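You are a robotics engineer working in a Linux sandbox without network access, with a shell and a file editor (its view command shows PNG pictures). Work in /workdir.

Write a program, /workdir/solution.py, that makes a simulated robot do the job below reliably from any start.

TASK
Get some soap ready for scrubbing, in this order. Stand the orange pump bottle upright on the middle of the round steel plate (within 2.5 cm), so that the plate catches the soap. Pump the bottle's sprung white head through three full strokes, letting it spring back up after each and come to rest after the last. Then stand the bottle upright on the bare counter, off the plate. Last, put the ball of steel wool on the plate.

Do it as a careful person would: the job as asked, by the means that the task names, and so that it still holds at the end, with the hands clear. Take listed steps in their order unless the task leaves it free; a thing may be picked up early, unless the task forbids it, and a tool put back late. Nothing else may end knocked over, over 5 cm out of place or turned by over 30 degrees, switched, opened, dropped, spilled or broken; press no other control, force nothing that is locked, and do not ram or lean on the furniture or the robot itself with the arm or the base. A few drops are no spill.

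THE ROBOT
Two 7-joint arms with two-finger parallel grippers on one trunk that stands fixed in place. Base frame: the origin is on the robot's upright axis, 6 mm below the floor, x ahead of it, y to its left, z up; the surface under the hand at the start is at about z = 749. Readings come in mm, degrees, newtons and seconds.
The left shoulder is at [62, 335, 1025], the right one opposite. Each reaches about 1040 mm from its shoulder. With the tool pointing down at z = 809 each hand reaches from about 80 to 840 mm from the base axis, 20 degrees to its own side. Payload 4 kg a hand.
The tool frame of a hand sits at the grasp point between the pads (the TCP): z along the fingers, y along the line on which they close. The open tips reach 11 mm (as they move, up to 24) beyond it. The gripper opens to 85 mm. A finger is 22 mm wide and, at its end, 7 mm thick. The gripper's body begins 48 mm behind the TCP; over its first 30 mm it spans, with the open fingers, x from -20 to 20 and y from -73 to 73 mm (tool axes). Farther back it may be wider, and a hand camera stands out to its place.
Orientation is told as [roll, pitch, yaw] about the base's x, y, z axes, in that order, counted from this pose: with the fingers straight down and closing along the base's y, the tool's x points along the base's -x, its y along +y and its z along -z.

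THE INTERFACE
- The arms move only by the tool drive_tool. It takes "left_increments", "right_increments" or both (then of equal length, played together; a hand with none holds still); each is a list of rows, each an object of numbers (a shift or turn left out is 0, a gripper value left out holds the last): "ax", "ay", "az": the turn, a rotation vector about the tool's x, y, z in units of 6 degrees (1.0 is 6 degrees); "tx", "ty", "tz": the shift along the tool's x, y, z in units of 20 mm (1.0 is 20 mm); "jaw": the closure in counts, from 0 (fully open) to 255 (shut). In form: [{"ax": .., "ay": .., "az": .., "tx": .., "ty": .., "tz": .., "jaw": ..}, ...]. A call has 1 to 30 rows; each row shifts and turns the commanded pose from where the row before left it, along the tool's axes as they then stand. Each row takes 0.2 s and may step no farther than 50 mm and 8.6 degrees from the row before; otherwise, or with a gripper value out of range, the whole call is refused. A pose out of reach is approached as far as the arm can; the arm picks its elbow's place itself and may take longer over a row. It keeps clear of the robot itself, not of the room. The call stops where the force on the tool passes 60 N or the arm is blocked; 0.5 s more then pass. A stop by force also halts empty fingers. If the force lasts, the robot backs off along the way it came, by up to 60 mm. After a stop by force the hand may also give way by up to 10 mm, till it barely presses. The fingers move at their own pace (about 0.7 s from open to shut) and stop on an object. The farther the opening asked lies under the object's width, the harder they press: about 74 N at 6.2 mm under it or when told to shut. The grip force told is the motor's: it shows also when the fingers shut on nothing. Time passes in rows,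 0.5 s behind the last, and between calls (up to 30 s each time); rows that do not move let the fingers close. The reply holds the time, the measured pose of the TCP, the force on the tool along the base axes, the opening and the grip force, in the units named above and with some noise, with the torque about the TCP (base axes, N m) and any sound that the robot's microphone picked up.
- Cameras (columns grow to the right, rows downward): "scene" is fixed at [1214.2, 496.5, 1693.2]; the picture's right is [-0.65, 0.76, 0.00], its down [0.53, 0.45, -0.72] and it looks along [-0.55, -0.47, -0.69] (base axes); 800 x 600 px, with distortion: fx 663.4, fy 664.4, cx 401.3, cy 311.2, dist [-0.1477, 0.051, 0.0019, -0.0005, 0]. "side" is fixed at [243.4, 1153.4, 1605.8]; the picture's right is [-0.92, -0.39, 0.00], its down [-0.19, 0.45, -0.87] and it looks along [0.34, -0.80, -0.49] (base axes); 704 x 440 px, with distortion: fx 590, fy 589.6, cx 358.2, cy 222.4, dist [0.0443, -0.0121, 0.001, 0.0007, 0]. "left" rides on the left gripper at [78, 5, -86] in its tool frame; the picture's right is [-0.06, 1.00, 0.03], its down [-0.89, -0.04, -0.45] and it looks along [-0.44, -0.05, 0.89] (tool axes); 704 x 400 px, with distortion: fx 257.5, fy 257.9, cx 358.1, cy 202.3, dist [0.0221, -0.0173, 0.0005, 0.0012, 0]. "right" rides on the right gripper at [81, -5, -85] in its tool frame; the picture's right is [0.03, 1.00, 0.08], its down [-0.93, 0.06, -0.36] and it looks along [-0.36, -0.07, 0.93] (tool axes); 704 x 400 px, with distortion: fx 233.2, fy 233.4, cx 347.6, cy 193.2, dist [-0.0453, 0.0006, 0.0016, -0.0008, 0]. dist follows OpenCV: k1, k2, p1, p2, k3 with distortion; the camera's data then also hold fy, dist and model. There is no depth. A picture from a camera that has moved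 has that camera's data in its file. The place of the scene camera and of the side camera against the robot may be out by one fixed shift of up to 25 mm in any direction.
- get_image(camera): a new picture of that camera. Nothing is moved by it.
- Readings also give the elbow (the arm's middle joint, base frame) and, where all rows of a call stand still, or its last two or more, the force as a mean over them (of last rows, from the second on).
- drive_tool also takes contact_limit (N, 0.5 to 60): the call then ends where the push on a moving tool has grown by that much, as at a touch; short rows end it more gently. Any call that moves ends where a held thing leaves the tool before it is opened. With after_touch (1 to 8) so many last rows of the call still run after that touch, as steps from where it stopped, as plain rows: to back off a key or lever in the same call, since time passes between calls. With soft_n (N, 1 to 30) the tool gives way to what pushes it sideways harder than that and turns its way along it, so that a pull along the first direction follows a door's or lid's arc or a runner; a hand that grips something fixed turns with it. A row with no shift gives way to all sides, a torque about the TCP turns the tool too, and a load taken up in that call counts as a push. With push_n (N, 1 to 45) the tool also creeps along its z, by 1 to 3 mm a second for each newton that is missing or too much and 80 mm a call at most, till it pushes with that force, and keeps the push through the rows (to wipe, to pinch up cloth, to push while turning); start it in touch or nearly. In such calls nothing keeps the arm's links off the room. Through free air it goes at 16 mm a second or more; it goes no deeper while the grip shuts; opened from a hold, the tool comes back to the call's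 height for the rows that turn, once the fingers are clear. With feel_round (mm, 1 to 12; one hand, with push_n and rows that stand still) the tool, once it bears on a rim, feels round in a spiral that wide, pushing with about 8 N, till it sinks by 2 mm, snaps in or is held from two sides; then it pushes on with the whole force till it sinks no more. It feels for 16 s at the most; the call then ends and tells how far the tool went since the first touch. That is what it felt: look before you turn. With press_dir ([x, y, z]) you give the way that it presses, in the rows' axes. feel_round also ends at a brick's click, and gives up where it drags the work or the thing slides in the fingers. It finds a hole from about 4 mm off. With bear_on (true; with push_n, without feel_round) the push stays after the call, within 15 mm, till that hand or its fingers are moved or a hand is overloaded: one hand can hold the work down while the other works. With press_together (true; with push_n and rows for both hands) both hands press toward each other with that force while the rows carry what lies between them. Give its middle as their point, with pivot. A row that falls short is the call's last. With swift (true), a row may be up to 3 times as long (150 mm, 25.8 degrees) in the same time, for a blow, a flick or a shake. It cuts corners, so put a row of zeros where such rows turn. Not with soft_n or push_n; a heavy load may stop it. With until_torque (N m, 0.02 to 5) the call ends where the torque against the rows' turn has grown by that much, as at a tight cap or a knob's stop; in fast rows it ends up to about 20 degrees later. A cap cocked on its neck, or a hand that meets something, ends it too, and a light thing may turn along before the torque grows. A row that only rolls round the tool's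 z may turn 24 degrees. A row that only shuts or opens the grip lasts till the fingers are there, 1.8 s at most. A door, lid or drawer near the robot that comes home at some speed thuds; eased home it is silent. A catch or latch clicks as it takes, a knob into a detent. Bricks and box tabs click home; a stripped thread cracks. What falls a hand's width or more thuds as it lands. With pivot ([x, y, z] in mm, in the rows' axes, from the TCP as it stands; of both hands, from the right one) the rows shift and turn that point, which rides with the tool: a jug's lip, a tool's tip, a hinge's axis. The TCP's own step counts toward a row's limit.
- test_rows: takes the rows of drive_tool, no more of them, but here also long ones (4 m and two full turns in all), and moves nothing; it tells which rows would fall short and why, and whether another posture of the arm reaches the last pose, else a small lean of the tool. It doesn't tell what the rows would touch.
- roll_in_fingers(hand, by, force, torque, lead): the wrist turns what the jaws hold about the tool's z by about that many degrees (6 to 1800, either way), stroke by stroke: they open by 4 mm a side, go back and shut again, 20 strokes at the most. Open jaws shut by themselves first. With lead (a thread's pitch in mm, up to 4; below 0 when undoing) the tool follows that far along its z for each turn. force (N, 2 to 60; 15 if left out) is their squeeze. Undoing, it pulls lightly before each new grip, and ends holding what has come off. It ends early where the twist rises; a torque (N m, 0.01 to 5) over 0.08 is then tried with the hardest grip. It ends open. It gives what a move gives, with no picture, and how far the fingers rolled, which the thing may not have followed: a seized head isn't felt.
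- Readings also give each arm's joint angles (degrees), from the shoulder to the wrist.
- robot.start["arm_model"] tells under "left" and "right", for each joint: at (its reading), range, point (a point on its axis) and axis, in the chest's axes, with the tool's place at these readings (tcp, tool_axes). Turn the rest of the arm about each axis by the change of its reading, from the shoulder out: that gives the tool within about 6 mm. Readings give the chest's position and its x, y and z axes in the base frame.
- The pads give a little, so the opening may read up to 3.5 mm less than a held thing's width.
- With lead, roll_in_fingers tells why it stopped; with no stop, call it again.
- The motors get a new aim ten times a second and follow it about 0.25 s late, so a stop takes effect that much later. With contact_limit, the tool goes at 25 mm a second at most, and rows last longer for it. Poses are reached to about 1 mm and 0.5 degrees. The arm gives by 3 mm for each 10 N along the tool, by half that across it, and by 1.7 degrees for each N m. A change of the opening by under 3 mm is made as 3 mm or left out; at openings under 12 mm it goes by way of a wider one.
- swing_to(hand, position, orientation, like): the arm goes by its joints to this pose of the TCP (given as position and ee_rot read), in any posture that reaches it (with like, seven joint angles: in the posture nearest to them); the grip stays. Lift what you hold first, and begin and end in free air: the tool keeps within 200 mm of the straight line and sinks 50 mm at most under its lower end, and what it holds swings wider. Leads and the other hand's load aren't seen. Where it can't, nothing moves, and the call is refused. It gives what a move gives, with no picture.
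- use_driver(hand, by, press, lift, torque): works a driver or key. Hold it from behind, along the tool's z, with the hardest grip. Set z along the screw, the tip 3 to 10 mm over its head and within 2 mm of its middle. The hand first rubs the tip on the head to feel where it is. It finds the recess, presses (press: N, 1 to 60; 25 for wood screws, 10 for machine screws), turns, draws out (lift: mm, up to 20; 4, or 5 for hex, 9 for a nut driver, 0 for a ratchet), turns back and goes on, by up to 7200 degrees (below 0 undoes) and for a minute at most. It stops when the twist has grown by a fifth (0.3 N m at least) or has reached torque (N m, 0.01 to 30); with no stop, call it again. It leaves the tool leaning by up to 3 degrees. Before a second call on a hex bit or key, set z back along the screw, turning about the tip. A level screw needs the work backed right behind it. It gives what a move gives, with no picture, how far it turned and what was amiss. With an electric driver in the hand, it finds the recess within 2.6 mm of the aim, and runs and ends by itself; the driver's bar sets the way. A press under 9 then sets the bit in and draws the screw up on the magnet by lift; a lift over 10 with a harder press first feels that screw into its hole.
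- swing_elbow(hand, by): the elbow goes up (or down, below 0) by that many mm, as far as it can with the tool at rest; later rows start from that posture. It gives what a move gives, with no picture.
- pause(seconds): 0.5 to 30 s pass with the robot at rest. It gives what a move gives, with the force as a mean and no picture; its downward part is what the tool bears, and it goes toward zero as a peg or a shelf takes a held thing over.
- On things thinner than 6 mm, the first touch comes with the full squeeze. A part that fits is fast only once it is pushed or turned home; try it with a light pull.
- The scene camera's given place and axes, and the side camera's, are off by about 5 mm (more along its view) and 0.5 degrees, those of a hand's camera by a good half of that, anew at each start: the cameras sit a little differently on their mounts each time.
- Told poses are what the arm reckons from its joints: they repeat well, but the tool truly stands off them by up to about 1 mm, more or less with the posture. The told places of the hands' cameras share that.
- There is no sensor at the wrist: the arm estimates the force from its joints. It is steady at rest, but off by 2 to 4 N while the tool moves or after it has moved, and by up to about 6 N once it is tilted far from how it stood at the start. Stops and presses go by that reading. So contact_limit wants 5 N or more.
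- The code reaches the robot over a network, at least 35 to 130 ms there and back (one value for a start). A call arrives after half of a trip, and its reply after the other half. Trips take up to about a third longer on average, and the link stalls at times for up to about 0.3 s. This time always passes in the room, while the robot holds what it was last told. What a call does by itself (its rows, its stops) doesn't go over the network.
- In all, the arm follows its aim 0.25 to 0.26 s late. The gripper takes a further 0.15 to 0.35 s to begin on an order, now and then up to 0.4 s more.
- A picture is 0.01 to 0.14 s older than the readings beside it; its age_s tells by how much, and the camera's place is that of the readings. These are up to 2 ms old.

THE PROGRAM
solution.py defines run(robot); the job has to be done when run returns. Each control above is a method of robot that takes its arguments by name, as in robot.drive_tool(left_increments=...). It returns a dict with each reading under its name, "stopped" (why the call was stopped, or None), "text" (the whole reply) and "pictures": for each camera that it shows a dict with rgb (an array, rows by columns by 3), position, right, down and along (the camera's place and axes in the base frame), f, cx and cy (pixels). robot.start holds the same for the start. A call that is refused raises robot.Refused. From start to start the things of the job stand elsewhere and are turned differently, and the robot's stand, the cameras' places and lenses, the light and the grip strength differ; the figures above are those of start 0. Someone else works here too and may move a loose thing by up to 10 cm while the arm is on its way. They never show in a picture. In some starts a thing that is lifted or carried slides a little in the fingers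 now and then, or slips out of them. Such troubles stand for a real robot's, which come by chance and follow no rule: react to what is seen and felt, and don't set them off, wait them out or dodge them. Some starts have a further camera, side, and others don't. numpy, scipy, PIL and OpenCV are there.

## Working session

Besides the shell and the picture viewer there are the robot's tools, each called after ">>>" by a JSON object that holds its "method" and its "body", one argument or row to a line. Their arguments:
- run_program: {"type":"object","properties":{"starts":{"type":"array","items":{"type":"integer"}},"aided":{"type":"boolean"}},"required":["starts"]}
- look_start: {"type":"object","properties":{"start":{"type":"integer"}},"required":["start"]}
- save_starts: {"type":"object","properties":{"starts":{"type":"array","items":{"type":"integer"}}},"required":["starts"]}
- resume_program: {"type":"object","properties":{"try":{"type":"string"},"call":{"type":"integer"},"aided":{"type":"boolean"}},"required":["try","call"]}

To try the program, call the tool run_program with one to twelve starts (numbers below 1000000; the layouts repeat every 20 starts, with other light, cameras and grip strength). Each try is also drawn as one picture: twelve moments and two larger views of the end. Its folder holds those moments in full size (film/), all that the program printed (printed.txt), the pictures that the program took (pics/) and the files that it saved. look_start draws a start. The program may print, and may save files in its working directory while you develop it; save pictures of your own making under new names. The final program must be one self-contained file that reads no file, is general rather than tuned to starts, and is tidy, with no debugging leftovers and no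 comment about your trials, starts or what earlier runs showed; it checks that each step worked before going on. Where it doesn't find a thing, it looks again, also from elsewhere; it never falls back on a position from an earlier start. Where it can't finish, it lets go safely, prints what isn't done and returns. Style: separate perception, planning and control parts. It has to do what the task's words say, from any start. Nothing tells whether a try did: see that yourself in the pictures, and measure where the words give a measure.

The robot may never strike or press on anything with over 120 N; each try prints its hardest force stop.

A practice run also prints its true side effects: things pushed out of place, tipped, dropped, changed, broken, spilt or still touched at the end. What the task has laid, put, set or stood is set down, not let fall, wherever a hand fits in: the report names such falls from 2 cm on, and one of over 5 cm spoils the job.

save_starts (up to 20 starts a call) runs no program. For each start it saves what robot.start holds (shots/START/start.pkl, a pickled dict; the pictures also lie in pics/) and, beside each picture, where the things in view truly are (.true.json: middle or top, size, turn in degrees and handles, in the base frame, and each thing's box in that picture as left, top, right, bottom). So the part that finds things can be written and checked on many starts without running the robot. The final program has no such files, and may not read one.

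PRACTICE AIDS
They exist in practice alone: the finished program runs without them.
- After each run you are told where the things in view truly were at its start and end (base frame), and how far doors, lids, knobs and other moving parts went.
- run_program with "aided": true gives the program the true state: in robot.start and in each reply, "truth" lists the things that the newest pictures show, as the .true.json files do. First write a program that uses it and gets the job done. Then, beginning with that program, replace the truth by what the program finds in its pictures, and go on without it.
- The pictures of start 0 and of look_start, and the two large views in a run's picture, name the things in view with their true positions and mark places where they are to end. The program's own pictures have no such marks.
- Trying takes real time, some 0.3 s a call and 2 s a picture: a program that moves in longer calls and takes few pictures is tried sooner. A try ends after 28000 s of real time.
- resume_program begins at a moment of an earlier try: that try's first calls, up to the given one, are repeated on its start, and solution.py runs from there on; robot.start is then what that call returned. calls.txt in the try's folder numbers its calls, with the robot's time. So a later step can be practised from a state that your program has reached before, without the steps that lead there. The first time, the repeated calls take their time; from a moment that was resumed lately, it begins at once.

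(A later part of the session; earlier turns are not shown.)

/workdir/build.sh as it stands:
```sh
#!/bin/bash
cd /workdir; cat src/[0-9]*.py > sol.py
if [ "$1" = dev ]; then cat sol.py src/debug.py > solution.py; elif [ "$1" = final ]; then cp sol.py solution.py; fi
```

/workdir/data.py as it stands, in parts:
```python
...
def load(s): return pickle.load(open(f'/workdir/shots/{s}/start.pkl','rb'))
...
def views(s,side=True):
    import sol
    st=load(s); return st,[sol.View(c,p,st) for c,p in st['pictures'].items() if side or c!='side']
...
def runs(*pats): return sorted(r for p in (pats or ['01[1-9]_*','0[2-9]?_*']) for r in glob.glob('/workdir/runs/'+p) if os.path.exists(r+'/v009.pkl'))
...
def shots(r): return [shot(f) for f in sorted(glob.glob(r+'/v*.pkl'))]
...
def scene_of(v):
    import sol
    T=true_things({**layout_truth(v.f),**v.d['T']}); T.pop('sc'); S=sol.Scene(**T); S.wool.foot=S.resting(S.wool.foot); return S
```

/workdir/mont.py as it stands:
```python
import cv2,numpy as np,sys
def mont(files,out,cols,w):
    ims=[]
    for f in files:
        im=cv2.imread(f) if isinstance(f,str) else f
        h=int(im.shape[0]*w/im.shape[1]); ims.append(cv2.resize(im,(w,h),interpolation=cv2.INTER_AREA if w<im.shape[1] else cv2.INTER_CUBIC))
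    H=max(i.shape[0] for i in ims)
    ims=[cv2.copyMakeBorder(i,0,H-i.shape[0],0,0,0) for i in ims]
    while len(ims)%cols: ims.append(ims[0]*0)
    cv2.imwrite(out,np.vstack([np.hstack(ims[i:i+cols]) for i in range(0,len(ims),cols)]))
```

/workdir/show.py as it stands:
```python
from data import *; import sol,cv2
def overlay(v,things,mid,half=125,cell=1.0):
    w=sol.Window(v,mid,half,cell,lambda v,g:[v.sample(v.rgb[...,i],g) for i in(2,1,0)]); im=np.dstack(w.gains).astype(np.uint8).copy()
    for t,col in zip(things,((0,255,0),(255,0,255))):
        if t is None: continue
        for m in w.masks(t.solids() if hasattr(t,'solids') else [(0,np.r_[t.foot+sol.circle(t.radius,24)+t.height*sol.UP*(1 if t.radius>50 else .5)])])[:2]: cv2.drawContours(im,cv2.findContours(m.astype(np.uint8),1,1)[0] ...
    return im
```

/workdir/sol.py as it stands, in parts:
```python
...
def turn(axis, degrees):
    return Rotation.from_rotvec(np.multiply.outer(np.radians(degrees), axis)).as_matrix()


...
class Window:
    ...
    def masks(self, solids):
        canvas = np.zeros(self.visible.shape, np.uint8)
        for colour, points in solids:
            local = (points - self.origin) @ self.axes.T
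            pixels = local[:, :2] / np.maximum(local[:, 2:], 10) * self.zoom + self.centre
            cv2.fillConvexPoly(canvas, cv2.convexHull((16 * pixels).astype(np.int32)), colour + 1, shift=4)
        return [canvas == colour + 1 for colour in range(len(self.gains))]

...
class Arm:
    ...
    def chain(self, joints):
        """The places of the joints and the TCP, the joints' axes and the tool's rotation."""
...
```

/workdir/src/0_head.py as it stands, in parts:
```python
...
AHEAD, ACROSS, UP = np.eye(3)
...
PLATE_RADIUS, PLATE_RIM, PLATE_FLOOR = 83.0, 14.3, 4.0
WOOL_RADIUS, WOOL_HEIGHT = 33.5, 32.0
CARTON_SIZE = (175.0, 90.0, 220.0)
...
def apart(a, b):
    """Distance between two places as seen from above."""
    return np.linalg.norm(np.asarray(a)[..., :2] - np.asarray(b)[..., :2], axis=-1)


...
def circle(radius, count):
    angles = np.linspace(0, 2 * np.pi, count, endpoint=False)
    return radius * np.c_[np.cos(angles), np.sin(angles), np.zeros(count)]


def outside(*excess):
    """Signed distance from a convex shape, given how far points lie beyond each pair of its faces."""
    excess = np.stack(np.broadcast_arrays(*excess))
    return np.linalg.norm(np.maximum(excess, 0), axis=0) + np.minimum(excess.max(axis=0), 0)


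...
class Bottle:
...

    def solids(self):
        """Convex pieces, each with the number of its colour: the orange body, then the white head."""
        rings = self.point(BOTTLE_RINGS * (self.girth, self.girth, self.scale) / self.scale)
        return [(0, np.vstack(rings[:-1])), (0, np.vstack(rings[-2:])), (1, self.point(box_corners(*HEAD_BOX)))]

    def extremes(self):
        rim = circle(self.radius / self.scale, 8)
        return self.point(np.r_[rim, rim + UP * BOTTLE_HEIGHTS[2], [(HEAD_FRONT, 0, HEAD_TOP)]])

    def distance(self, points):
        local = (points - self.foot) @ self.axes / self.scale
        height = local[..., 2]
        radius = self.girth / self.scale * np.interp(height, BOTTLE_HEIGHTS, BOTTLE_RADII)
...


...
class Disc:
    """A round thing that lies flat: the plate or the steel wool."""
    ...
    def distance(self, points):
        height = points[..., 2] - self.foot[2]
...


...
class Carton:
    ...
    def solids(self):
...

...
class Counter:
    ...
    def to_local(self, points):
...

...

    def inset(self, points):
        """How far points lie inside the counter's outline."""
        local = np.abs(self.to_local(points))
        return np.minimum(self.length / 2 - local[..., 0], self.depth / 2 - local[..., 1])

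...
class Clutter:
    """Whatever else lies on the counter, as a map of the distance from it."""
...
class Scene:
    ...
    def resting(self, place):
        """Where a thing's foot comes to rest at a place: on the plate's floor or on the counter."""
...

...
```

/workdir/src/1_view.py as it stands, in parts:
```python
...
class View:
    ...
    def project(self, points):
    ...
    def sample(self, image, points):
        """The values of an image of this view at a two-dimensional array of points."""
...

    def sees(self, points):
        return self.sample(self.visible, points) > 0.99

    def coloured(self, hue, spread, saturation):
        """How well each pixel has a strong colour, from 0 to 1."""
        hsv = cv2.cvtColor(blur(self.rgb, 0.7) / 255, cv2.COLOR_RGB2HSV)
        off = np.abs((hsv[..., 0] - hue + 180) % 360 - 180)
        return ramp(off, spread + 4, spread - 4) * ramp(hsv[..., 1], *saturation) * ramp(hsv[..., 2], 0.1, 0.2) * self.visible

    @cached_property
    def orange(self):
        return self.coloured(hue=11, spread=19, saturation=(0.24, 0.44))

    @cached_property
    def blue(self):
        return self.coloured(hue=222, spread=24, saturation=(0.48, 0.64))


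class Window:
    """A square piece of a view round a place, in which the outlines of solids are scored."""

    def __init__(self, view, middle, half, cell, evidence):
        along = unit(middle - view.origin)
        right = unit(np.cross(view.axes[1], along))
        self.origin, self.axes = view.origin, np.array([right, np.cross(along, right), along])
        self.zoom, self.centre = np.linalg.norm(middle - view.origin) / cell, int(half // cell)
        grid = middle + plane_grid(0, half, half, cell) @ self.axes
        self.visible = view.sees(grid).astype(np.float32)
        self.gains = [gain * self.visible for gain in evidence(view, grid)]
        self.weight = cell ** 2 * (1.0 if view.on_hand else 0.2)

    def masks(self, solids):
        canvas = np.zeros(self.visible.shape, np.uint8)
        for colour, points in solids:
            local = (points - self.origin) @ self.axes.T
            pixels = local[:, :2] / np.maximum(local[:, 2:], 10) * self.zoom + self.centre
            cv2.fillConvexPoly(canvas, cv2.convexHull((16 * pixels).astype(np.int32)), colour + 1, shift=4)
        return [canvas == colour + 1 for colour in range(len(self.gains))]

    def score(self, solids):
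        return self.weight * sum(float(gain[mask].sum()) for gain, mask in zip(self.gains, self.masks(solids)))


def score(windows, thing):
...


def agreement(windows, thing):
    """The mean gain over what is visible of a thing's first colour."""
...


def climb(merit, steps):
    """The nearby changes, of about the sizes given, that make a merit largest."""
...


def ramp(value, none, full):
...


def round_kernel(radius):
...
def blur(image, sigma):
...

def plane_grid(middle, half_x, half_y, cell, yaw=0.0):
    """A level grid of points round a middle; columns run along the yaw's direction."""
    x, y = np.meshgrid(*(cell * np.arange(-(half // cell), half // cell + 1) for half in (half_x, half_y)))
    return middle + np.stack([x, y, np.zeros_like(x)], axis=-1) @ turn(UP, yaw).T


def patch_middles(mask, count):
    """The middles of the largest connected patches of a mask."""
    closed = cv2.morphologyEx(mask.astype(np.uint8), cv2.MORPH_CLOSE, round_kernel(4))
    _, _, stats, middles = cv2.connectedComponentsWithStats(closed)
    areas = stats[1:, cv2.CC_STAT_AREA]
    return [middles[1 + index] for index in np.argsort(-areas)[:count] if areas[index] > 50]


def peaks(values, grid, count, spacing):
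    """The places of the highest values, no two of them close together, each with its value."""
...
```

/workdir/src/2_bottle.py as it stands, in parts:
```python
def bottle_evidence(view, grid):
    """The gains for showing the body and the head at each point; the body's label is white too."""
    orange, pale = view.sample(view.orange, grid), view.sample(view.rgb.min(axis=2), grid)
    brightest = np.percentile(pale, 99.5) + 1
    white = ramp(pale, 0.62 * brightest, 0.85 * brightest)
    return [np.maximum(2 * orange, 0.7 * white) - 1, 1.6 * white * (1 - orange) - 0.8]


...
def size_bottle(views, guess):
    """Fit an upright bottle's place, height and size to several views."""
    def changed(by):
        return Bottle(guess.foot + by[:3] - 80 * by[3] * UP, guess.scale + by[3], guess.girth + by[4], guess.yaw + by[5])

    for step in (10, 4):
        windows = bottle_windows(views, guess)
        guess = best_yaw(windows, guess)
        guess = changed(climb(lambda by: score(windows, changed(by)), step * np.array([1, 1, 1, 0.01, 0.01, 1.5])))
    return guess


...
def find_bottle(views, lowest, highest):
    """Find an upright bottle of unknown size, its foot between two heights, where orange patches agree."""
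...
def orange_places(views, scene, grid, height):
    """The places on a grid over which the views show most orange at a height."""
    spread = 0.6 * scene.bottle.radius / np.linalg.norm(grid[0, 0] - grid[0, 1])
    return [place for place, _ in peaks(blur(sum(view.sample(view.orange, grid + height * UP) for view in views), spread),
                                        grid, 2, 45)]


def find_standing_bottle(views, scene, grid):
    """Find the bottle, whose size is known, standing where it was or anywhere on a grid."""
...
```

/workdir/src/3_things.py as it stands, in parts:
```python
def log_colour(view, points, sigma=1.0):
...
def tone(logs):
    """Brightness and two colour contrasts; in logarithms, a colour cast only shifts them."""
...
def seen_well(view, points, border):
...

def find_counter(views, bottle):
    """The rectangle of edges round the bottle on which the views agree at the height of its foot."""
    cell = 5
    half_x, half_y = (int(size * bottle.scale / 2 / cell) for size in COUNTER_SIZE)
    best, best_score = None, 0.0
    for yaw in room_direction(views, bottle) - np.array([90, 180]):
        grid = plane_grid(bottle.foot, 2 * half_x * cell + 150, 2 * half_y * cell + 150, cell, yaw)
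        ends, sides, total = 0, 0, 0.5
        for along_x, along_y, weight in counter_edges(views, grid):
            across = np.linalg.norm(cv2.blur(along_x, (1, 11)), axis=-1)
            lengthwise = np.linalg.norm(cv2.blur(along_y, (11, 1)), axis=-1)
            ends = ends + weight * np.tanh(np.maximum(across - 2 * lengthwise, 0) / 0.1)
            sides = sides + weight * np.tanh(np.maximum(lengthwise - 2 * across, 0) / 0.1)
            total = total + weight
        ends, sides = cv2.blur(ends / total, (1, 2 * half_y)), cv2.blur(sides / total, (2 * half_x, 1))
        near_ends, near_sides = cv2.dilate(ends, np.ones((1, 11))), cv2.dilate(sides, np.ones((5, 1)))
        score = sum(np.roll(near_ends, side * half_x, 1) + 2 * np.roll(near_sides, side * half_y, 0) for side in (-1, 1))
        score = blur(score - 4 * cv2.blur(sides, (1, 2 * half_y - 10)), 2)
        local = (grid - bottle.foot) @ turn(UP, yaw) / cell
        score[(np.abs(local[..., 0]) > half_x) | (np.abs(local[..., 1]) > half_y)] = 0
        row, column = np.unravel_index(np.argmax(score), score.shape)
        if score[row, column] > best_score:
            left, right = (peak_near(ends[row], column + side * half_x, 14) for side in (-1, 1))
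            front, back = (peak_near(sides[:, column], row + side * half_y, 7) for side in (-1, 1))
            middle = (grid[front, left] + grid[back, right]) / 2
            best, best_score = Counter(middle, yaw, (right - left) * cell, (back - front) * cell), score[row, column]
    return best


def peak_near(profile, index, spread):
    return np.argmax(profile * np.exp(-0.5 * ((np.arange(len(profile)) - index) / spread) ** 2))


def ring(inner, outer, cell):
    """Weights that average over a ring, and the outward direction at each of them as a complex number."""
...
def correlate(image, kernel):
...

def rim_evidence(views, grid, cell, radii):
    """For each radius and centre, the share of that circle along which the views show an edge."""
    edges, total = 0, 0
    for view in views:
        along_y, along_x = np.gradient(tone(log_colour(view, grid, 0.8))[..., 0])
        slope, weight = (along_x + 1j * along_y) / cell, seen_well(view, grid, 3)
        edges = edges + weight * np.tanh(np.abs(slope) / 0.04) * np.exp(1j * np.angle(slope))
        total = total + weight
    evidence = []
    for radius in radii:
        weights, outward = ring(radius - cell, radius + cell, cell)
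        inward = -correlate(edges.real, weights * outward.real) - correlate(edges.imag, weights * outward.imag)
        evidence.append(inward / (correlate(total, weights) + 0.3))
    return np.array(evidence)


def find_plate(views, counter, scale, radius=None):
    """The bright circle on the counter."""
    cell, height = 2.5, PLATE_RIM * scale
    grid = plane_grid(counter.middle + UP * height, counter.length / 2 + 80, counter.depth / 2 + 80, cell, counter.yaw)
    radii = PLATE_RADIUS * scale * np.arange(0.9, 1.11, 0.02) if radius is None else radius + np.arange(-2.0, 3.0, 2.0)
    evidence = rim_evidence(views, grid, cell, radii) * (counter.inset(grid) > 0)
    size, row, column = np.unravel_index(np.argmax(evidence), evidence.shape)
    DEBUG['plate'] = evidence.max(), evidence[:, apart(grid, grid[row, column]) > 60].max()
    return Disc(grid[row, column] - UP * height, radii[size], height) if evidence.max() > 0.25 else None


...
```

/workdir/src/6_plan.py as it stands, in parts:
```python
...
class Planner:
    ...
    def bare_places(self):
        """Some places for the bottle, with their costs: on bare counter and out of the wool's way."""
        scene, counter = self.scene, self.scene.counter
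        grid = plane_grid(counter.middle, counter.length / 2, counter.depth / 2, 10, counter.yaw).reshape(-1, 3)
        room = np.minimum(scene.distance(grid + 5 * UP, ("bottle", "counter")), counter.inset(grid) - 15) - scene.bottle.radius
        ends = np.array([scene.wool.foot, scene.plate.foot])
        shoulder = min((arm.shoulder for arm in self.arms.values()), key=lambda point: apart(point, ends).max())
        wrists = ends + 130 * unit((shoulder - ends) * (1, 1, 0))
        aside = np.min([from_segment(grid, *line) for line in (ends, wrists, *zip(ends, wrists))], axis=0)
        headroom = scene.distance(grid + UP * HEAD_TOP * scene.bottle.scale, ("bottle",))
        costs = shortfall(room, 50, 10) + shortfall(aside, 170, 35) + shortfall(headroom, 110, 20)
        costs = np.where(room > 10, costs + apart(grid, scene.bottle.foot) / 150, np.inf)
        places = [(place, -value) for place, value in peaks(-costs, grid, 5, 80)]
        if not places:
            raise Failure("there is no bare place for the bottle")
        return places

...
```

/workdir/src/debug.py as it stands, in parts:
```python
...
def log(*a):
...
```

View /workdir/m1.png

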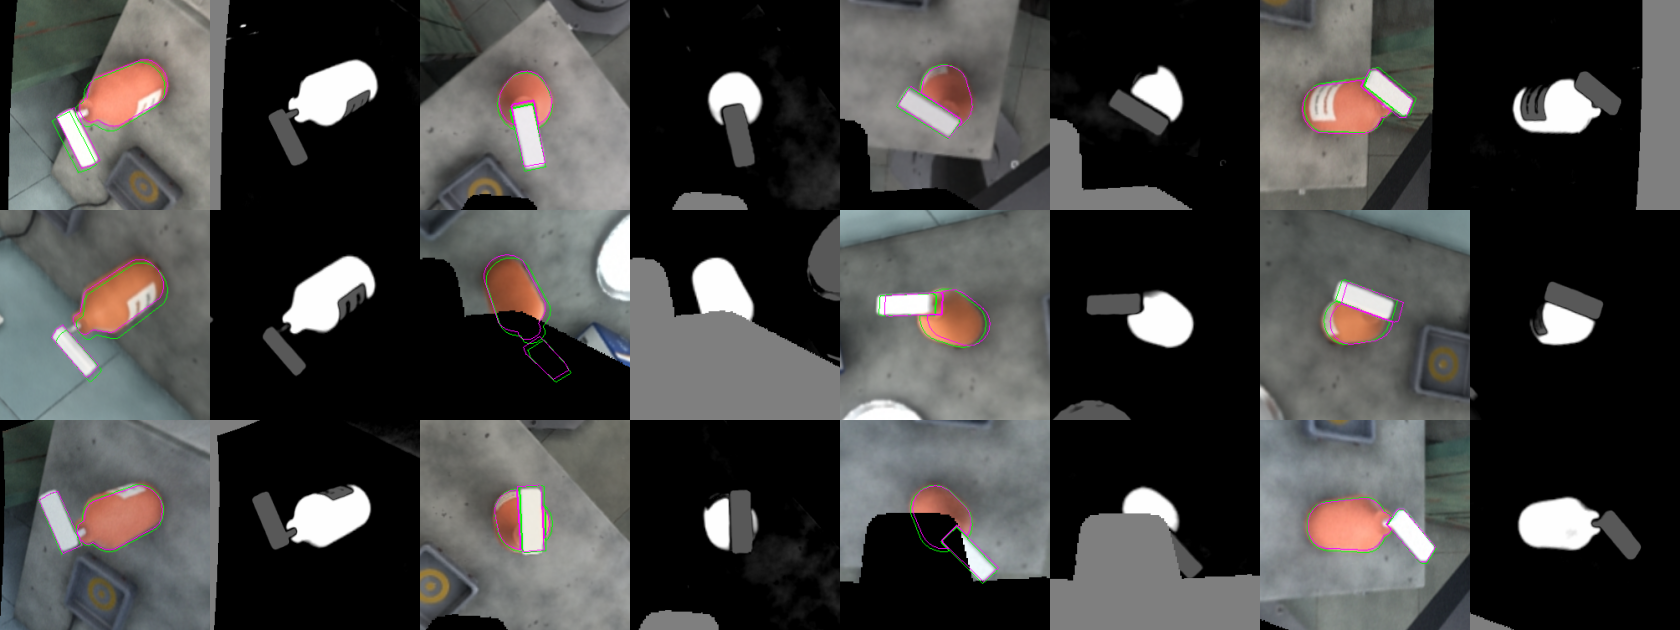

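```bash
cd /workdir && python - <<'E'
p='src/2_bottle.py'; s=open(p).read()
s=s.replace("np.maximum(2 * orange, 0.7 * white) - 1","np.maximum(2 * orange, 0.9 * ramp(pale, 0.5 * brightest, 0.7 * brightest)) - 1")
s=s.replace('''        guess = changed(climb(lambda by: score(windows, changed(by)), step * np.array([1, 1, 1, 0.01, 0.01, 1.5])))
''','''        guess = changed(climb(lambda by: merit(changed(by)), step * np.array([1, 1, 1, 0.01, 0.01, 1.5])))
''').replace('''    for step in (10, 4):''','''    def merit(bottle):
        return score(windows, bottle) - 1e5 * (bottle.girth - bottle.scale) ** 2

    for step in (10, 4, 2):''')
open(p,'w').write(s)
p='src/3_things.py'; s=open(p).read()
s=s.replace("column + side * half_x, 14)","column + side * half_x, 9)")
a=s.index("def find_plate(")
s=s[:a]+'''def find_plate(views, grid, radii, height):
    """The bright circle of one of some radii whose middle lies on a grid."""
    evidence = rim_evidence(views, grid + UP * height, radii)
    (foot, best), (_, second) = peaks(evidence.max(axis=0), grid, 2, 60)
    DEBUG["plate"] = best, second
    return Disc(foot, radii[np.argmax(evidence.max(axis=(1, 2)))], height) if best > 0.25 else None


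def glitter(view, grid):
    """How much each point shows a fine, colourless pattern, from 0 to 1."""
    bright = np.log(blur(view.rgb.mean(axis=2), 0.7) + 20)
    fine = view.sample(np.sqrt(np.maximum(cv2.cornerMinEigenVal(bright - blur(bright, 2.5), 5), 0)), grid) + 1e-5
    colour, seen = tone(log_colour(view, grid, 2.0))[..., 1:], view.sees(grid)
    tint = np.linalg.norm(colour - np.median(colour[seen], axis=0), axis=-1)
    return ramp(np.log(fine / np.percentile(fine[seen], 45)), 0.6, 1.4) * ramp(tint, 0.42, 0.27)


def find_wool(views, grid, scene):
    """The round patch of glitter that lies on the counter or on the plate."""
    cell, radius, height = cell_size(grid), WOOL_RADIUS * scene.bottle.scale, WOOL_HEIGHT * scene.bottle.scale
    level = grid + UP * 0.55 * height
    tall = [thing for thing in (scene.bottle, scene.carton) if thing is not None]
    sparkle, total = np.zeros((2, *grid.shape[:2]))
    for view in views:
        weight = seen_well(view, level, 2) * view.sample(view.free_of(tall), level)
        if np.count_nonzero(weight) > 500:
            sparkle, total = sparkle + weight * glitter(view, level), total + weight
    inner, outer = ring(0.3 * radius, radius, cell)[0], ring(radius + 4, radius + 20, cell)[0]
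    evidence = (correlate(sparkle, inner) / (correlate(total, inner) + 0.3)
                - correlate(sparkle, outer) / (correlate(total, outer) + 0.01))
    free = np.all([scene.counter.inset(grid) > 10] + [thing.distance(level) > radius / 2 for thing in tall], axis=0)
    (foot, best), (_, second) = peaks(blur(evidence, 2) * free, grid, 2, 60)
    DEBUG["wool"] = best, second
    return Disc(scene.resting(foot), radius, height) if best > 0.25 else None


def find_carton(views, counter, scale):
    """The tall blue carton: the smallest upright box that holds the blue of all views."""
    def changed(by):
        return Carton(guess.foot + (*by[:2], 0), guess.yaw + by[2], guess.size + by[3:])

    def merit(carton):
        return score(windows, carton) - 30 * np.sum((carton.size - size)[:2] ** 2)

    size, grid = np.array(CARTON_SIZE) * (scale, scale, 1), counter.grid(10)
    blue = sum(view.sample(view.blue, grid + UP * height) for view in views for height in (30, 80, 130, 180))
    foot = peaks(blur(blue, 4), grid, 1, 1)[0][0]
    windows = [Window(view, foot + UP * 120, 280, 3.0, lambda view, grid: [view.sample(view.blue, grid) - 0.12])
               for view in views]
    fits = []
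    for yaw in range(0, 180, 45):
        guess = Carton(foot, yaw, size)
        for step in (20, 8):
            guess = changed(climb(lambda by: merit(changed(by)), step * np.array([1, 1, 1, 0.2, 0.2, 1])))
        fits.append(guess)
    carton = max(fits, key=merit)
    return carton if agreement(windows, carton) > 0.05 else None


def oddness(view, grid, usable):
    """How far each point looks unlike plain counter, by its colour and by sharp edges, from 0 to 1."""
    picture = cv2.medianBlur(view.sample(view.rgb, grid).astype(np.uint8), 3)
    tones = tone(np.log(blur(picture, 0.7) + 12))
    tint = np.linalg.norm(blur(tones[..., 1:], 1) - np.median(tones[usable], axis=0)[1:], axis=-1)
    slope = np.hypot(*np.gradient(tones[..., 0]))
    edges = cv2.morphologyEx(ramp(slope / np.median(slope[usable]), 3, 5).astype(np.float32), cv2.MORPH_CLOSE, round_kernel(3))
    return np.maximum(ramp(tint, 0.1, 0.2), edges)


def map_clutter(views, scene):
    """Map all that is neither bare counter nor a known thing; what no view shows counts as clutter too."""
    cell = 3.0
    grid = scene.counter.grid(cell)
    known = [thing for thing in (scene.bottle, scene.plate, scene.wool, scene.carton) if thing is not None]
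    open_ground = np.all([scene.counter.inset(grid) > 20] + [thing.distance(grid + UP) > 18 for thing in known], axis=0)
    odd, total = np.full((2, *grid.shape[:2]), 0.1)
    for view in views:
        weight = seen_well(view, grid, 2) * view.sample(view.free_of(known), grid) * open_ground
        if np.count_nonzero(weight) > 2000:
            odd, total = odd + weight * oddness(view, grid, weight > 0), total + weight
    clutter = (blur(odd / total * open_ground, 3) > 0.35) & open_ground
    clutter = ndimage.binary_fill_holes(cv2.morphologyEx(clutter.astype(np.uint8), cv2.MORPH_CLOSE, round_kernel(6)))
    return Clutter(scene.counter, cell, cell * cv2.distanceTransform((~(clutter & open_ground)).astype(np.uint8), cv2.DIST_L2, 5))


def first_sight(views, lowest, highest):
    bottle = find_bottle(views, lowest, highest)
    counter = bottle and find_counter(views, bottle)
    return counter and Scene(counter, bottle)


def survey_scene(views, guess):
    """All things on the counter. The hands' cameras, whose places are known best, measure the small ones."""
    near = [view for view in views if view.on_hand]
    bottle = size_bottle(near, find_standing_bottle(near[-3:], guess, guess.counter.grid(4)) or guess.bottle)
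    scene = Scene(find_counter(views, bottle) or guess.counter, bottle)
    grid = scene.counter.grid(2, margin=60)
    scene.carton = find_carton(views, scene.counter, bottle.scale)
    scene.plate = find_plate(near, grid, PLATE_RADIUS * bottle.scale * np.arange(0.93, 1.08, 0.02), PLATE_RIM * bottle.scale)
    scene.wool = find_wool(near, grid, scene)
    if scene.plate and scene.wool:
        scene.clutter = map_clutter(near, scene)
    return scene


def find_again(views, scene, name, reach):
    """Find a known thing within some reach of where it was, or return None."""
    thing = getattr(scene, name)
    grid = plane_grid(np.r_[thing.foot[:2], scene.counter.middle[2]], *[reach + thing.radius] * 2, 1.5 + reach / 1000)
    if name == "bottle":
        return find_standing_bottle(views, scene, grid)
    if name == "plate":
        return find_plate(views, grid, [thing.radius], thing.height)
    return find_wool(views, grid, scene)


DEBUG = {}


'''
s=s.replace('''def rim_evidence(views, grid, cell, radii):
    """For each radius and centre, the share of that circle along which the views show an edge."""
    edges, total = 0, 0''','''def rim_evidence(views, grid, radii):
    """For each radius and centre, the share of that circle along which the views show an edge."""
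    cell, edges, total = cell_size(grid), 0, 0''').replace("ring(radius - cell, radius + cell, cell)","ring(radius - 3, radius + 3, cell)")
open(p,'w').write(s)
p='src/1_view.py'; s=open(p).read()
a=s.index("def plane_grid("); b=s.index("def patch_middles")
pg=s[a:b]; s=s[:a]+'''def cell_size(grid):
    return np.linalg.norm(grid[0, 1] - grid[0, 0])


'''+s[b:]
s=s.replace('''    def coloured(self''','''    def free_of(self, things):
        """A mask of the pixels that none of some things covers."""
        mask = np.ones_like(self.visible)
        for _, points in itertools.chain(*(thing.solids() for thing in things)):
            cv2.fillConvexPoly(mask, cv2.convexHull(self.project(points).astype(np.int32)), 0)
        return cv2.erode(mask, round_kernel(4))

    def coloured(self''')
open(p,'w').write(s)
p='src/0_head.py'; s=open(p).read()
s=s.replace("def outside(*excess):",pg+"def outside(*excess):")
s=s.replace('''    def inset(self''','''    def grid(self, cell, margin=0):
        return plane_grid(self.middle, self.length / 2 + margin, self.depth / 2 + margin, cell, self.yaw)

    def inset(self''').replace('''    def extremes(self):
        return self.foot + circle''','''    def solids(self):
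        return [(0, np.vstack([self.foot + circle(self.radius, 16) + UP * height for height in (0, self.height)]))]

    def extremes(self):
        return self.foot + circle''')
open(p,'w').write(s)
E
sed -i 's/np.linalg.norm(grid\[0, 0\] - grid\[0, 1\])/cell_size(grid)/' src/2_bottle.py
sed -i 's/plane_grid(counter.middle, counter.length \/ 2, counter.depth \/ 2, 10, counter.yaw).reshape/counter.grid(10).reshape/' src/6_plan.py
./build.sh; cat > t_s.py <<'E'
from data import *; import sol,time,sys,cv2
from multiprocessing import Pool
from mont import mont
np.set_printoptions(precision=0,suppress=True,linewidth=200)
def ce(c,tc): m=tc.to_local(c.middle); return [m[0]-(c.length-tc.length)/2,m[0]+(c.length-tc.length)/2,m[1]-(c.depth-tc.depth)/2,m[1]+(c.depth-tc.depth)/2]
def f(r):
    V=[v for v in shots(r) if not v.d['tag'] or v.d['tag'][0] in('survey','__init__')]; T=scene_of(V[0]); z=min(V[0].d['st'][h+'_position'][2] for h in sol.HANDS); t0=time.time()
    F=[v for v in V if 'look_at' not in v.d['tag']]
    g=sol.first_sight([v for v in F if v.d['cam']!='side'],z-560,z-120) or sol.first_sight(F,z-560,z-120); S=sol.survey_scene(V,g); D=sol.DEBUG
    pickle.dump(S,open(r+'/scene.pkl','wb')); k=S.carton; e=lambda n:sol.apart(getattr(S,n).foot,getattr(T,n).foot) if getattr(S,n) else 999
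    ke=[e('carton'),(k.yaw-T.carton.yaw+90)%180-90,k.size[2]-T.carton.size[2]] if T.carton and k else [np.nan]*3
    G=S.counter.grid(3.0); v=V[-2]; im=v.sample(v.rgb,G).astype(np.uint8)[...,::-1].copy()
    if S.clutter: cv2.drawContours(im,cv2.findContours((S.clutter.gaps==0).astype(np.uint8),1,1)[0],-1,(0,0,255),1)
    return r[-8:],np.r_[ce(g.counter,T.counter),ce(S.counter,T.counter),e('bottle'),1000*(S.bottle.scale-T.bottle.scale),e('plate'),S.plate.radius-T.plate.radius,100*np.array(D['plate']),e('wool'),100*np.array(D['wool']),ke,time.time()-t0],im[::-1]
R=Pool(2).map(f,runs(*sys.argv[1:])); E=np.array([r[1] for r in R]); print('l r f b|l r f b|B s|P r e e2|W e e2|K yaw h|t'); print(np.nanpercentile(E,[0,15,50,85,100],axis=0))
for n,e,_ in R:
    if np.abs(e[[1,2,3,5,6,7]]).max()>30 or e[[8,10,14,17]].max()>12: print(n,e)
mont([r[2] for r in R[:20]],'m1.png',5,340)
E
export OMP_NUM_THREADS=1; python t_s.py 2>&1 | tail -14
```

```text
l r f b|l r f b|B s|P r e e2|W e e2|K yaw h|t
[[ -36.   -9. -146. -241.  -23.   -6.  -12.   -5.    0.  -31.    1.   -7.   34.   19.    1.   47.   20.    2.  -14. -129.    4.]
 [ -14.   -4.  -10.   -6.  -17.   -5.   -2.    1.    1.  -25.    2.    0.   43.   20.    2.   52.   22.    3.   -1.  -83.    4.]
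 [   3.    1.   -1.    4.  -11.   -0.    1.    4.    3.   -9.    3.    2.   55.   24.    4.   62.   24.   10.   -0.  -51.    4.]
 [ 216.    5.    5.   11.   -3.    3.    6.    7.    4.    2.    6.    3.   67.   28.    6.   66.   29.   33.   12.  -25.    5.]
 [ 535.  218.   11.   18.    4.    5.    8.   13.    7.   15.    9.    3.   75.   31.    9.   72.   31.   61.   24.  -15.    5.]]
2_start1 [  2.  -2.   3.  -5.  -9.   1.   1.   3.   1.  -4.   4.   3.  66.  23.   2.  57.  24.  37. -14. -64.   5.]
2_start3 [-19.   5.  -4.  -6. -15.  -1.  -2.   5.   4.   3.   1.   3.  59.  24.   3.  72.  21.  19.   3. -70.   5.]
2_start9 [ 535.  218. -146. -241.   -2.   -4.    5.    1.    5.  -30.    1.    0.   39.   20.    5.   53.   31.   36.   24.  -78.    5.]
_start11 [  6.   5.   4.   3. -11.   3.   1.   5.   2.  15.   1.   2.  69.  26.   2.  65.  23.  15.  12. -54.   4.]
3_start2 [213.  -4.  -1.  -1.   4.  -2.  -0.  -5.   6. -15.   7.   2.  58.  20.   9.  67.  21.  14.  -2. -95.   5.]
_start28 [ 219.    3.   -2.   18.  -11.    3.    2.   13.    2.    2.    3.    3.   64.   21.    1.   62.   25.   61.   11. -129.    4.]
3_start5 [ -3.   2.  11.   9. -14.  -4.   8.   7.   3. -22.   3.  -1.  42.  23.   5.  56.  30.  23.  19. -85.   4.]
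```

View /workdir/m1.png

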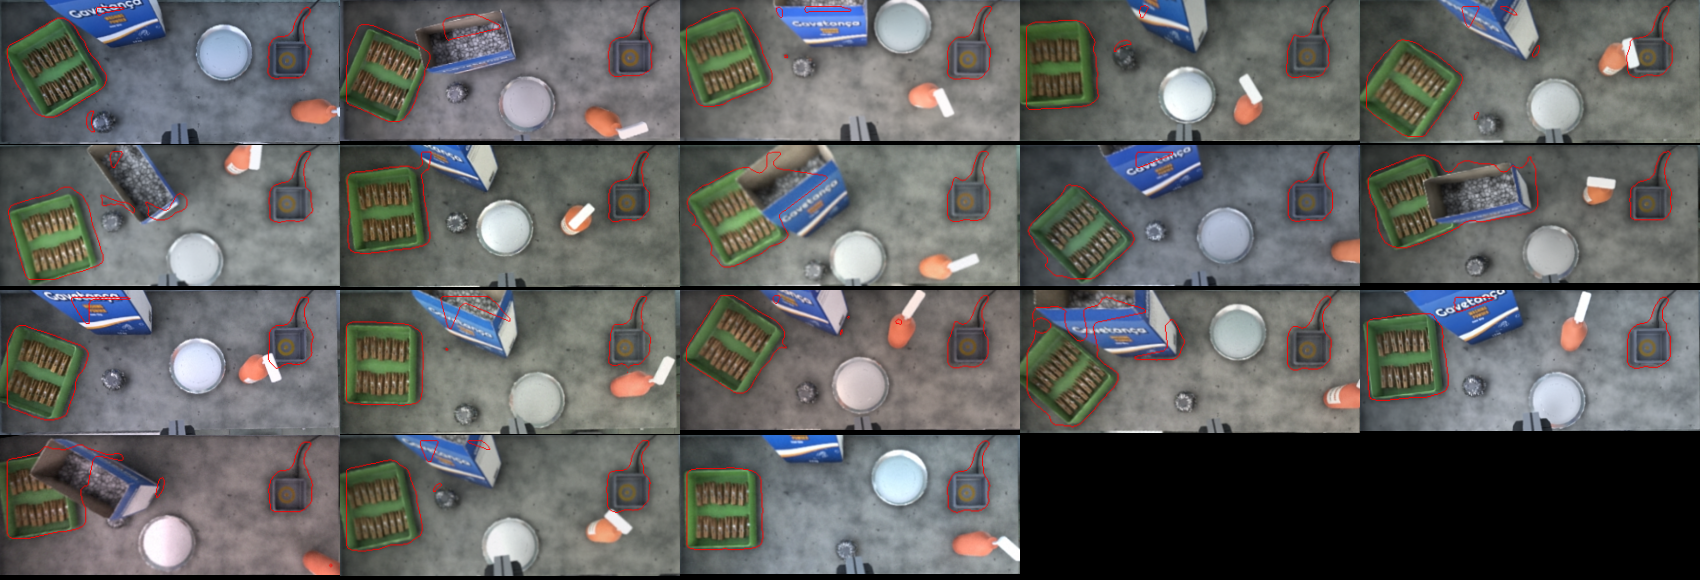

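```bash
cd /workdir && python - <<'E'
p='src/3_things.py'; s=open(p).read()
s=s.replace('''        score[(np.abs(local[..., 0]) > half_x) | (np.abs(local[..., 1]) > half_y)] = 0
''','''        under_bottle = (np.abs(local[..., 0]) < half_x) & (np.abs(local[..., 1]) < half_y)
        score *= under_bottle & (grid @ turn(UP, yaw)[:, 1] > half_y * cell + 120)
''')
a=s.index("def find_counter"); b=s.index("def peak_near")
s=s[:a]+s[a:b].replace("score","fit")+s[b:]
s=s.replace("np.argmax(profile * np.exp","np.argmax((profile + 0.03) * np.exp")
s=s.replace("lambda view, grid: [view.sample(view.blue, grid) - 0.12])\n               for view in views]","carton_evidence) for view in views]")
s=s.replace('''def find_carton(''','''def carton_evidence(view, grid):
    """Blue speaks for the carton; anything else hardly against it, as it is partly white and open on top."""
    return [cv2.erode(view.sample(view.blue, grid), np.ones((2, 2))) - PEN]


def find_carton(''').replace("np.arange(0.93, 1.08, 0.02)","np.arange(0.98, 1.08, 0.015)").replace("DEBUG = {}","DEBUG = {}\nPEN = 0.03")
open(p,'w').write(s)
E
./build.sh; cat > t_k.py <<'E'
from show import *; import sys
from multiprocessing import Pool
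from mont import mont
np.set_printoptions(precision=0,suppress=True,linewidth=200)
def f(r):
    V=shots(r)[:9]; T=scene_of(V[0]); S=pickle.load(open(r+'/scene.pkl','rb')); E=[]
    if not T.carton: return
    for sol.PEN in (0.06,0.015,0.03):
        k=sol.find_carton(V,S.counter,S.bottle.scale); E+=[sol.apart(k.foot,T.carton.foot),(k.yaw-T.carton.yaw+90)%180-90,k.size[2]-T.carton.size[2],k.distance(T.carton.solids()[0][1]).max()]
    return np.r_[E,T.carton.size/(T.bottle.scale,T.bottle.scale,1)],[x for v in V[6:9] for x in(overlay(v,[T.carton,k],k.foot+(0,0,120),280,3),cv2.cvtColor((8+240*sol.Window(v,k.foot+(0,0,120),280,3,sol.carton_evidence).gains[0]).astype(np.uint8),8))]
R=[r for r in Pool(2).map(f,runs()) if r]; print(np.percentile([r[0] for r in R],[0,15,50,85,100],axis=0))
mont(sum([r[1] for r in sorted(R,key=lambda r:-r[0][11])[:3]],[]),'m1.png',6,187)
E
export OMP_NUM_THREADS=1; python t_k.py 2>&1 | tail -14
```

```text
"""

The above exception was the direct cause of the following exception:

Traceback (most recent call last):
  File "/workdir/t_k.py", line 11, in <module>
    R=[r for r in Pool(2).map(f,runs()) if r]; print(np.percentile([r[0] for r in R],[0,15,50,85,100],axis=0))
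                  ~~~~~~~~~~~^^^^^^^^^^
AttributeError: 'NoneType' object has no attribute 'foot'
```

View /workdir/m1.png

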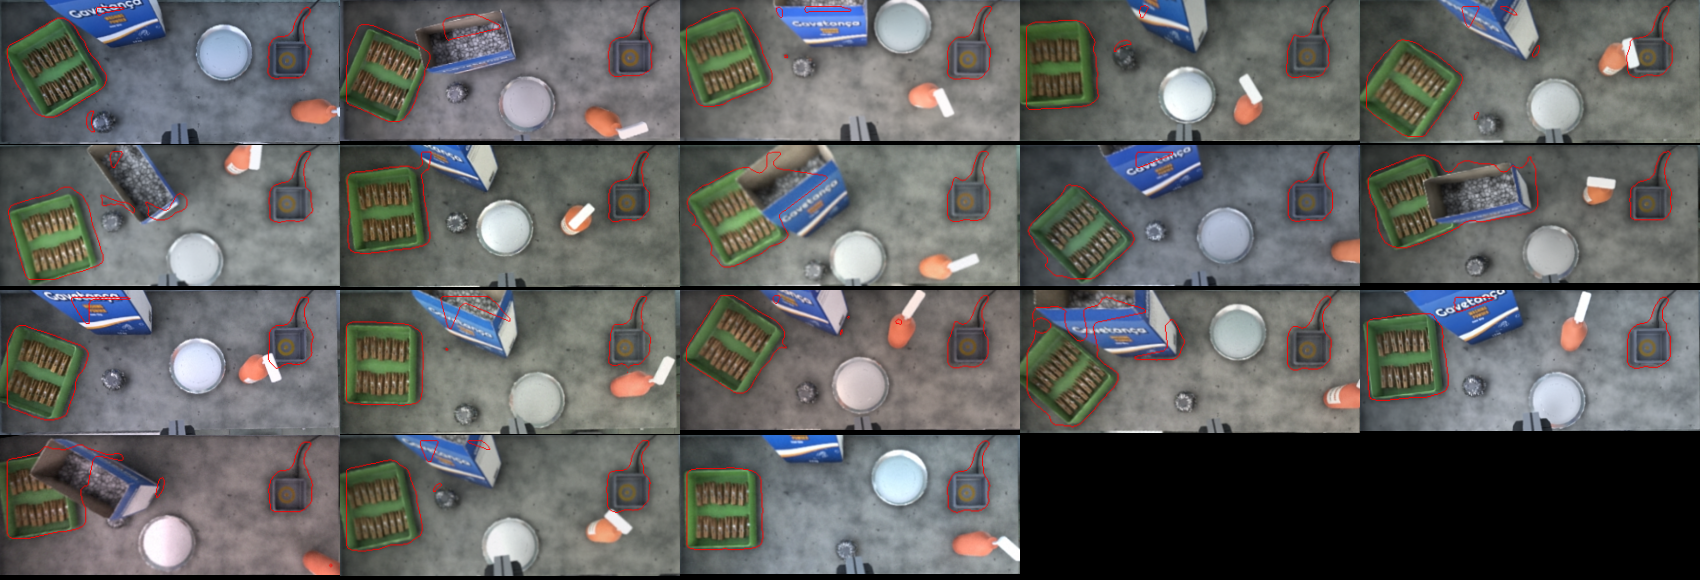

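```bash
cd /workdir && cat > t_tmp.py <<'E'
from show import *
np.set_printoptions(precision=2,suppress=True,linewidth=200); E=[]
for r in runs():
    V=shots(r)[:9]; T=scene_of(V[0]); k=T.carton
    if not k: continue
    for v in V:
        def ev(v,g):
            L=sol.log_colour(v,g); b=L[...,2]-(L[...,0]+L[...,1])/2; h=cv2.cvtColor(sol.blur(v.sample(v.rgb,g),1)/255,cv2.COLOR_RGB2HSV); return [b,h[...,1]*(abs(h[...,0]-222)<25)]
        w=sol.Window(v,k.foot+(0,0,120),280,3,ev); m=w.masks(k.solids())[0]; i=m&(w.visible>0); o=(cv2.dilate(m.astype(np.uint8),sol.round_kernel(14))==0)&(w.visible>0)
        g=T.counter.grid(5); L=sol.log_colour(v,g)[v.sees(g)]; c=np.median(L[:,2]-(L[:,0]+L[:,1])/2)
        if i.sum()>.6*m.sum(): E.append([np.percentile(w.gains[0][i],92)-c,np.percentile(w.gains[0][o],98)-c,np.percentile(w.gains[1][i],92),np.percentile(w.gains[1][o],98),c])
print(np.percentile(E,[0,5,25,50,95,100],axis=0))
E
python t_tmp.py
```

```text
[[ 0.25  0.02  0.31  0.   -0.09]
 [ 0.44  0.08  0.43  0.   -0.05]
 [ 0.64  0.1   0.61  0.06 -0.03]
 [ 0.76  0.14  0.69  0.18  0.01]
 [ 1.    0.22  0.79  0.3   0.09]
 [ 1.05  0.24  0.83  0.37  0.14]]
```

```bash
cd /workdir && python - <<'E'
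p='src/3_things.py'; s=open(p).read()
a=s.index("def carton_evidence"); b=s.index("def find_carton")
s=s[:a]+'''def deep_blue(view, counter):
    """How much bluer than the counter each pixel is, from 0 to 1."""
    blueness = np.log(blur(view.rgb, 0.7) + 12) @ np.float32([-0.5, -0.5, 1])
    grid = counter.grid(10)
    usual = view.sample(blueness, grid)[view.sees(grid)]
    return ramp(blueness - np.median(np.r_[usual, 0]), 0.27, 0.42) * view.visible


'''+s[b:]
s=s.replace('''    blue = sum(view.sample(view.blue, grid + UP * height) for view in views for height in (30, 80, 130, 180))
    foot = peaks(blur(blue, 4), grid, 1, 1)[0][0]
''','''    blue = {view: deep_blue(view, counter) for view in views}
    columns = sum(view.sample(blue[view], grid + UP * height) for view in views for height in (30, 80, 130, 180))
    foot = peaks(blur(columns, 4), grid, 1, 1)[0][0]
''').replace("carton_evidence) for view in views]","lambda view, points: [view.sample(blue[view], points) - PEN])\n               for view in views]")
open(p,'w').write(s)
p='src/1_view.py'; s=open(p).read()
a=s.index("    def coloured(self"); b=s.index("class Window")
s=s[:a]+'''    @cached_property
    def orange(self):
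        """How orange each pixel is, from 0 to 1."""
        hue, saturation, value = cv2.split(cv2.cvtColor(blur(self.rgb, 0.7) / 255, cv2.COLOR_RGB2HSV))
        off_hue = np.abs((hue - 11 + 180) % 360 - 180)
        return ramp(off_hue, 23, 15) * ramp(saturation, 0.24, 0.44) * ramp(value, 0.1, 0.2) * self.visible


'''+s[b:]
open(p,'w').write(s)
p='t_k.py'; s=open(p).read()
a=s.index("[x for v in V[6:9]"); b=s.index("\nR=[r")
s=s[:a]+"[overlay(v,[T.carton,k],k.foot+(0,0,120),280,3) for v in [V[0]]+V[4:9]]"+s[b:]
s=s.replace("(0.06,0.015,0.03)","(0.1,0.03,0.06)")
open(p,'w').write(s)
E
./build.sh; export OMP_NUM_THREADS=1; python t_k.py 2>&1 | tail -6
```

```text
[[  1. -12. -55.  13.   0.  -4. -35.   7.   0.  -6. -48.   7. 175.  90. 201.]
 [  2.  -0. -39.  19.   3.  -1. -22.  13.   2.  -1. -29.  14. 175.  90. 215.]
 [  4.   0. -30.  32.   5.   1. -17.  21.   4.   0. -24.  26. 175.  90. 230.]
 [  7.   2. -23.  46.   7.   3. -10.  28.   7.   3. -16.  38. 176.  91. 256.]
 [ 45.   5. -16.  70.  56.   7.  -9.  65.  53.   6. -10.  66. 176.  91. 264.]]
```

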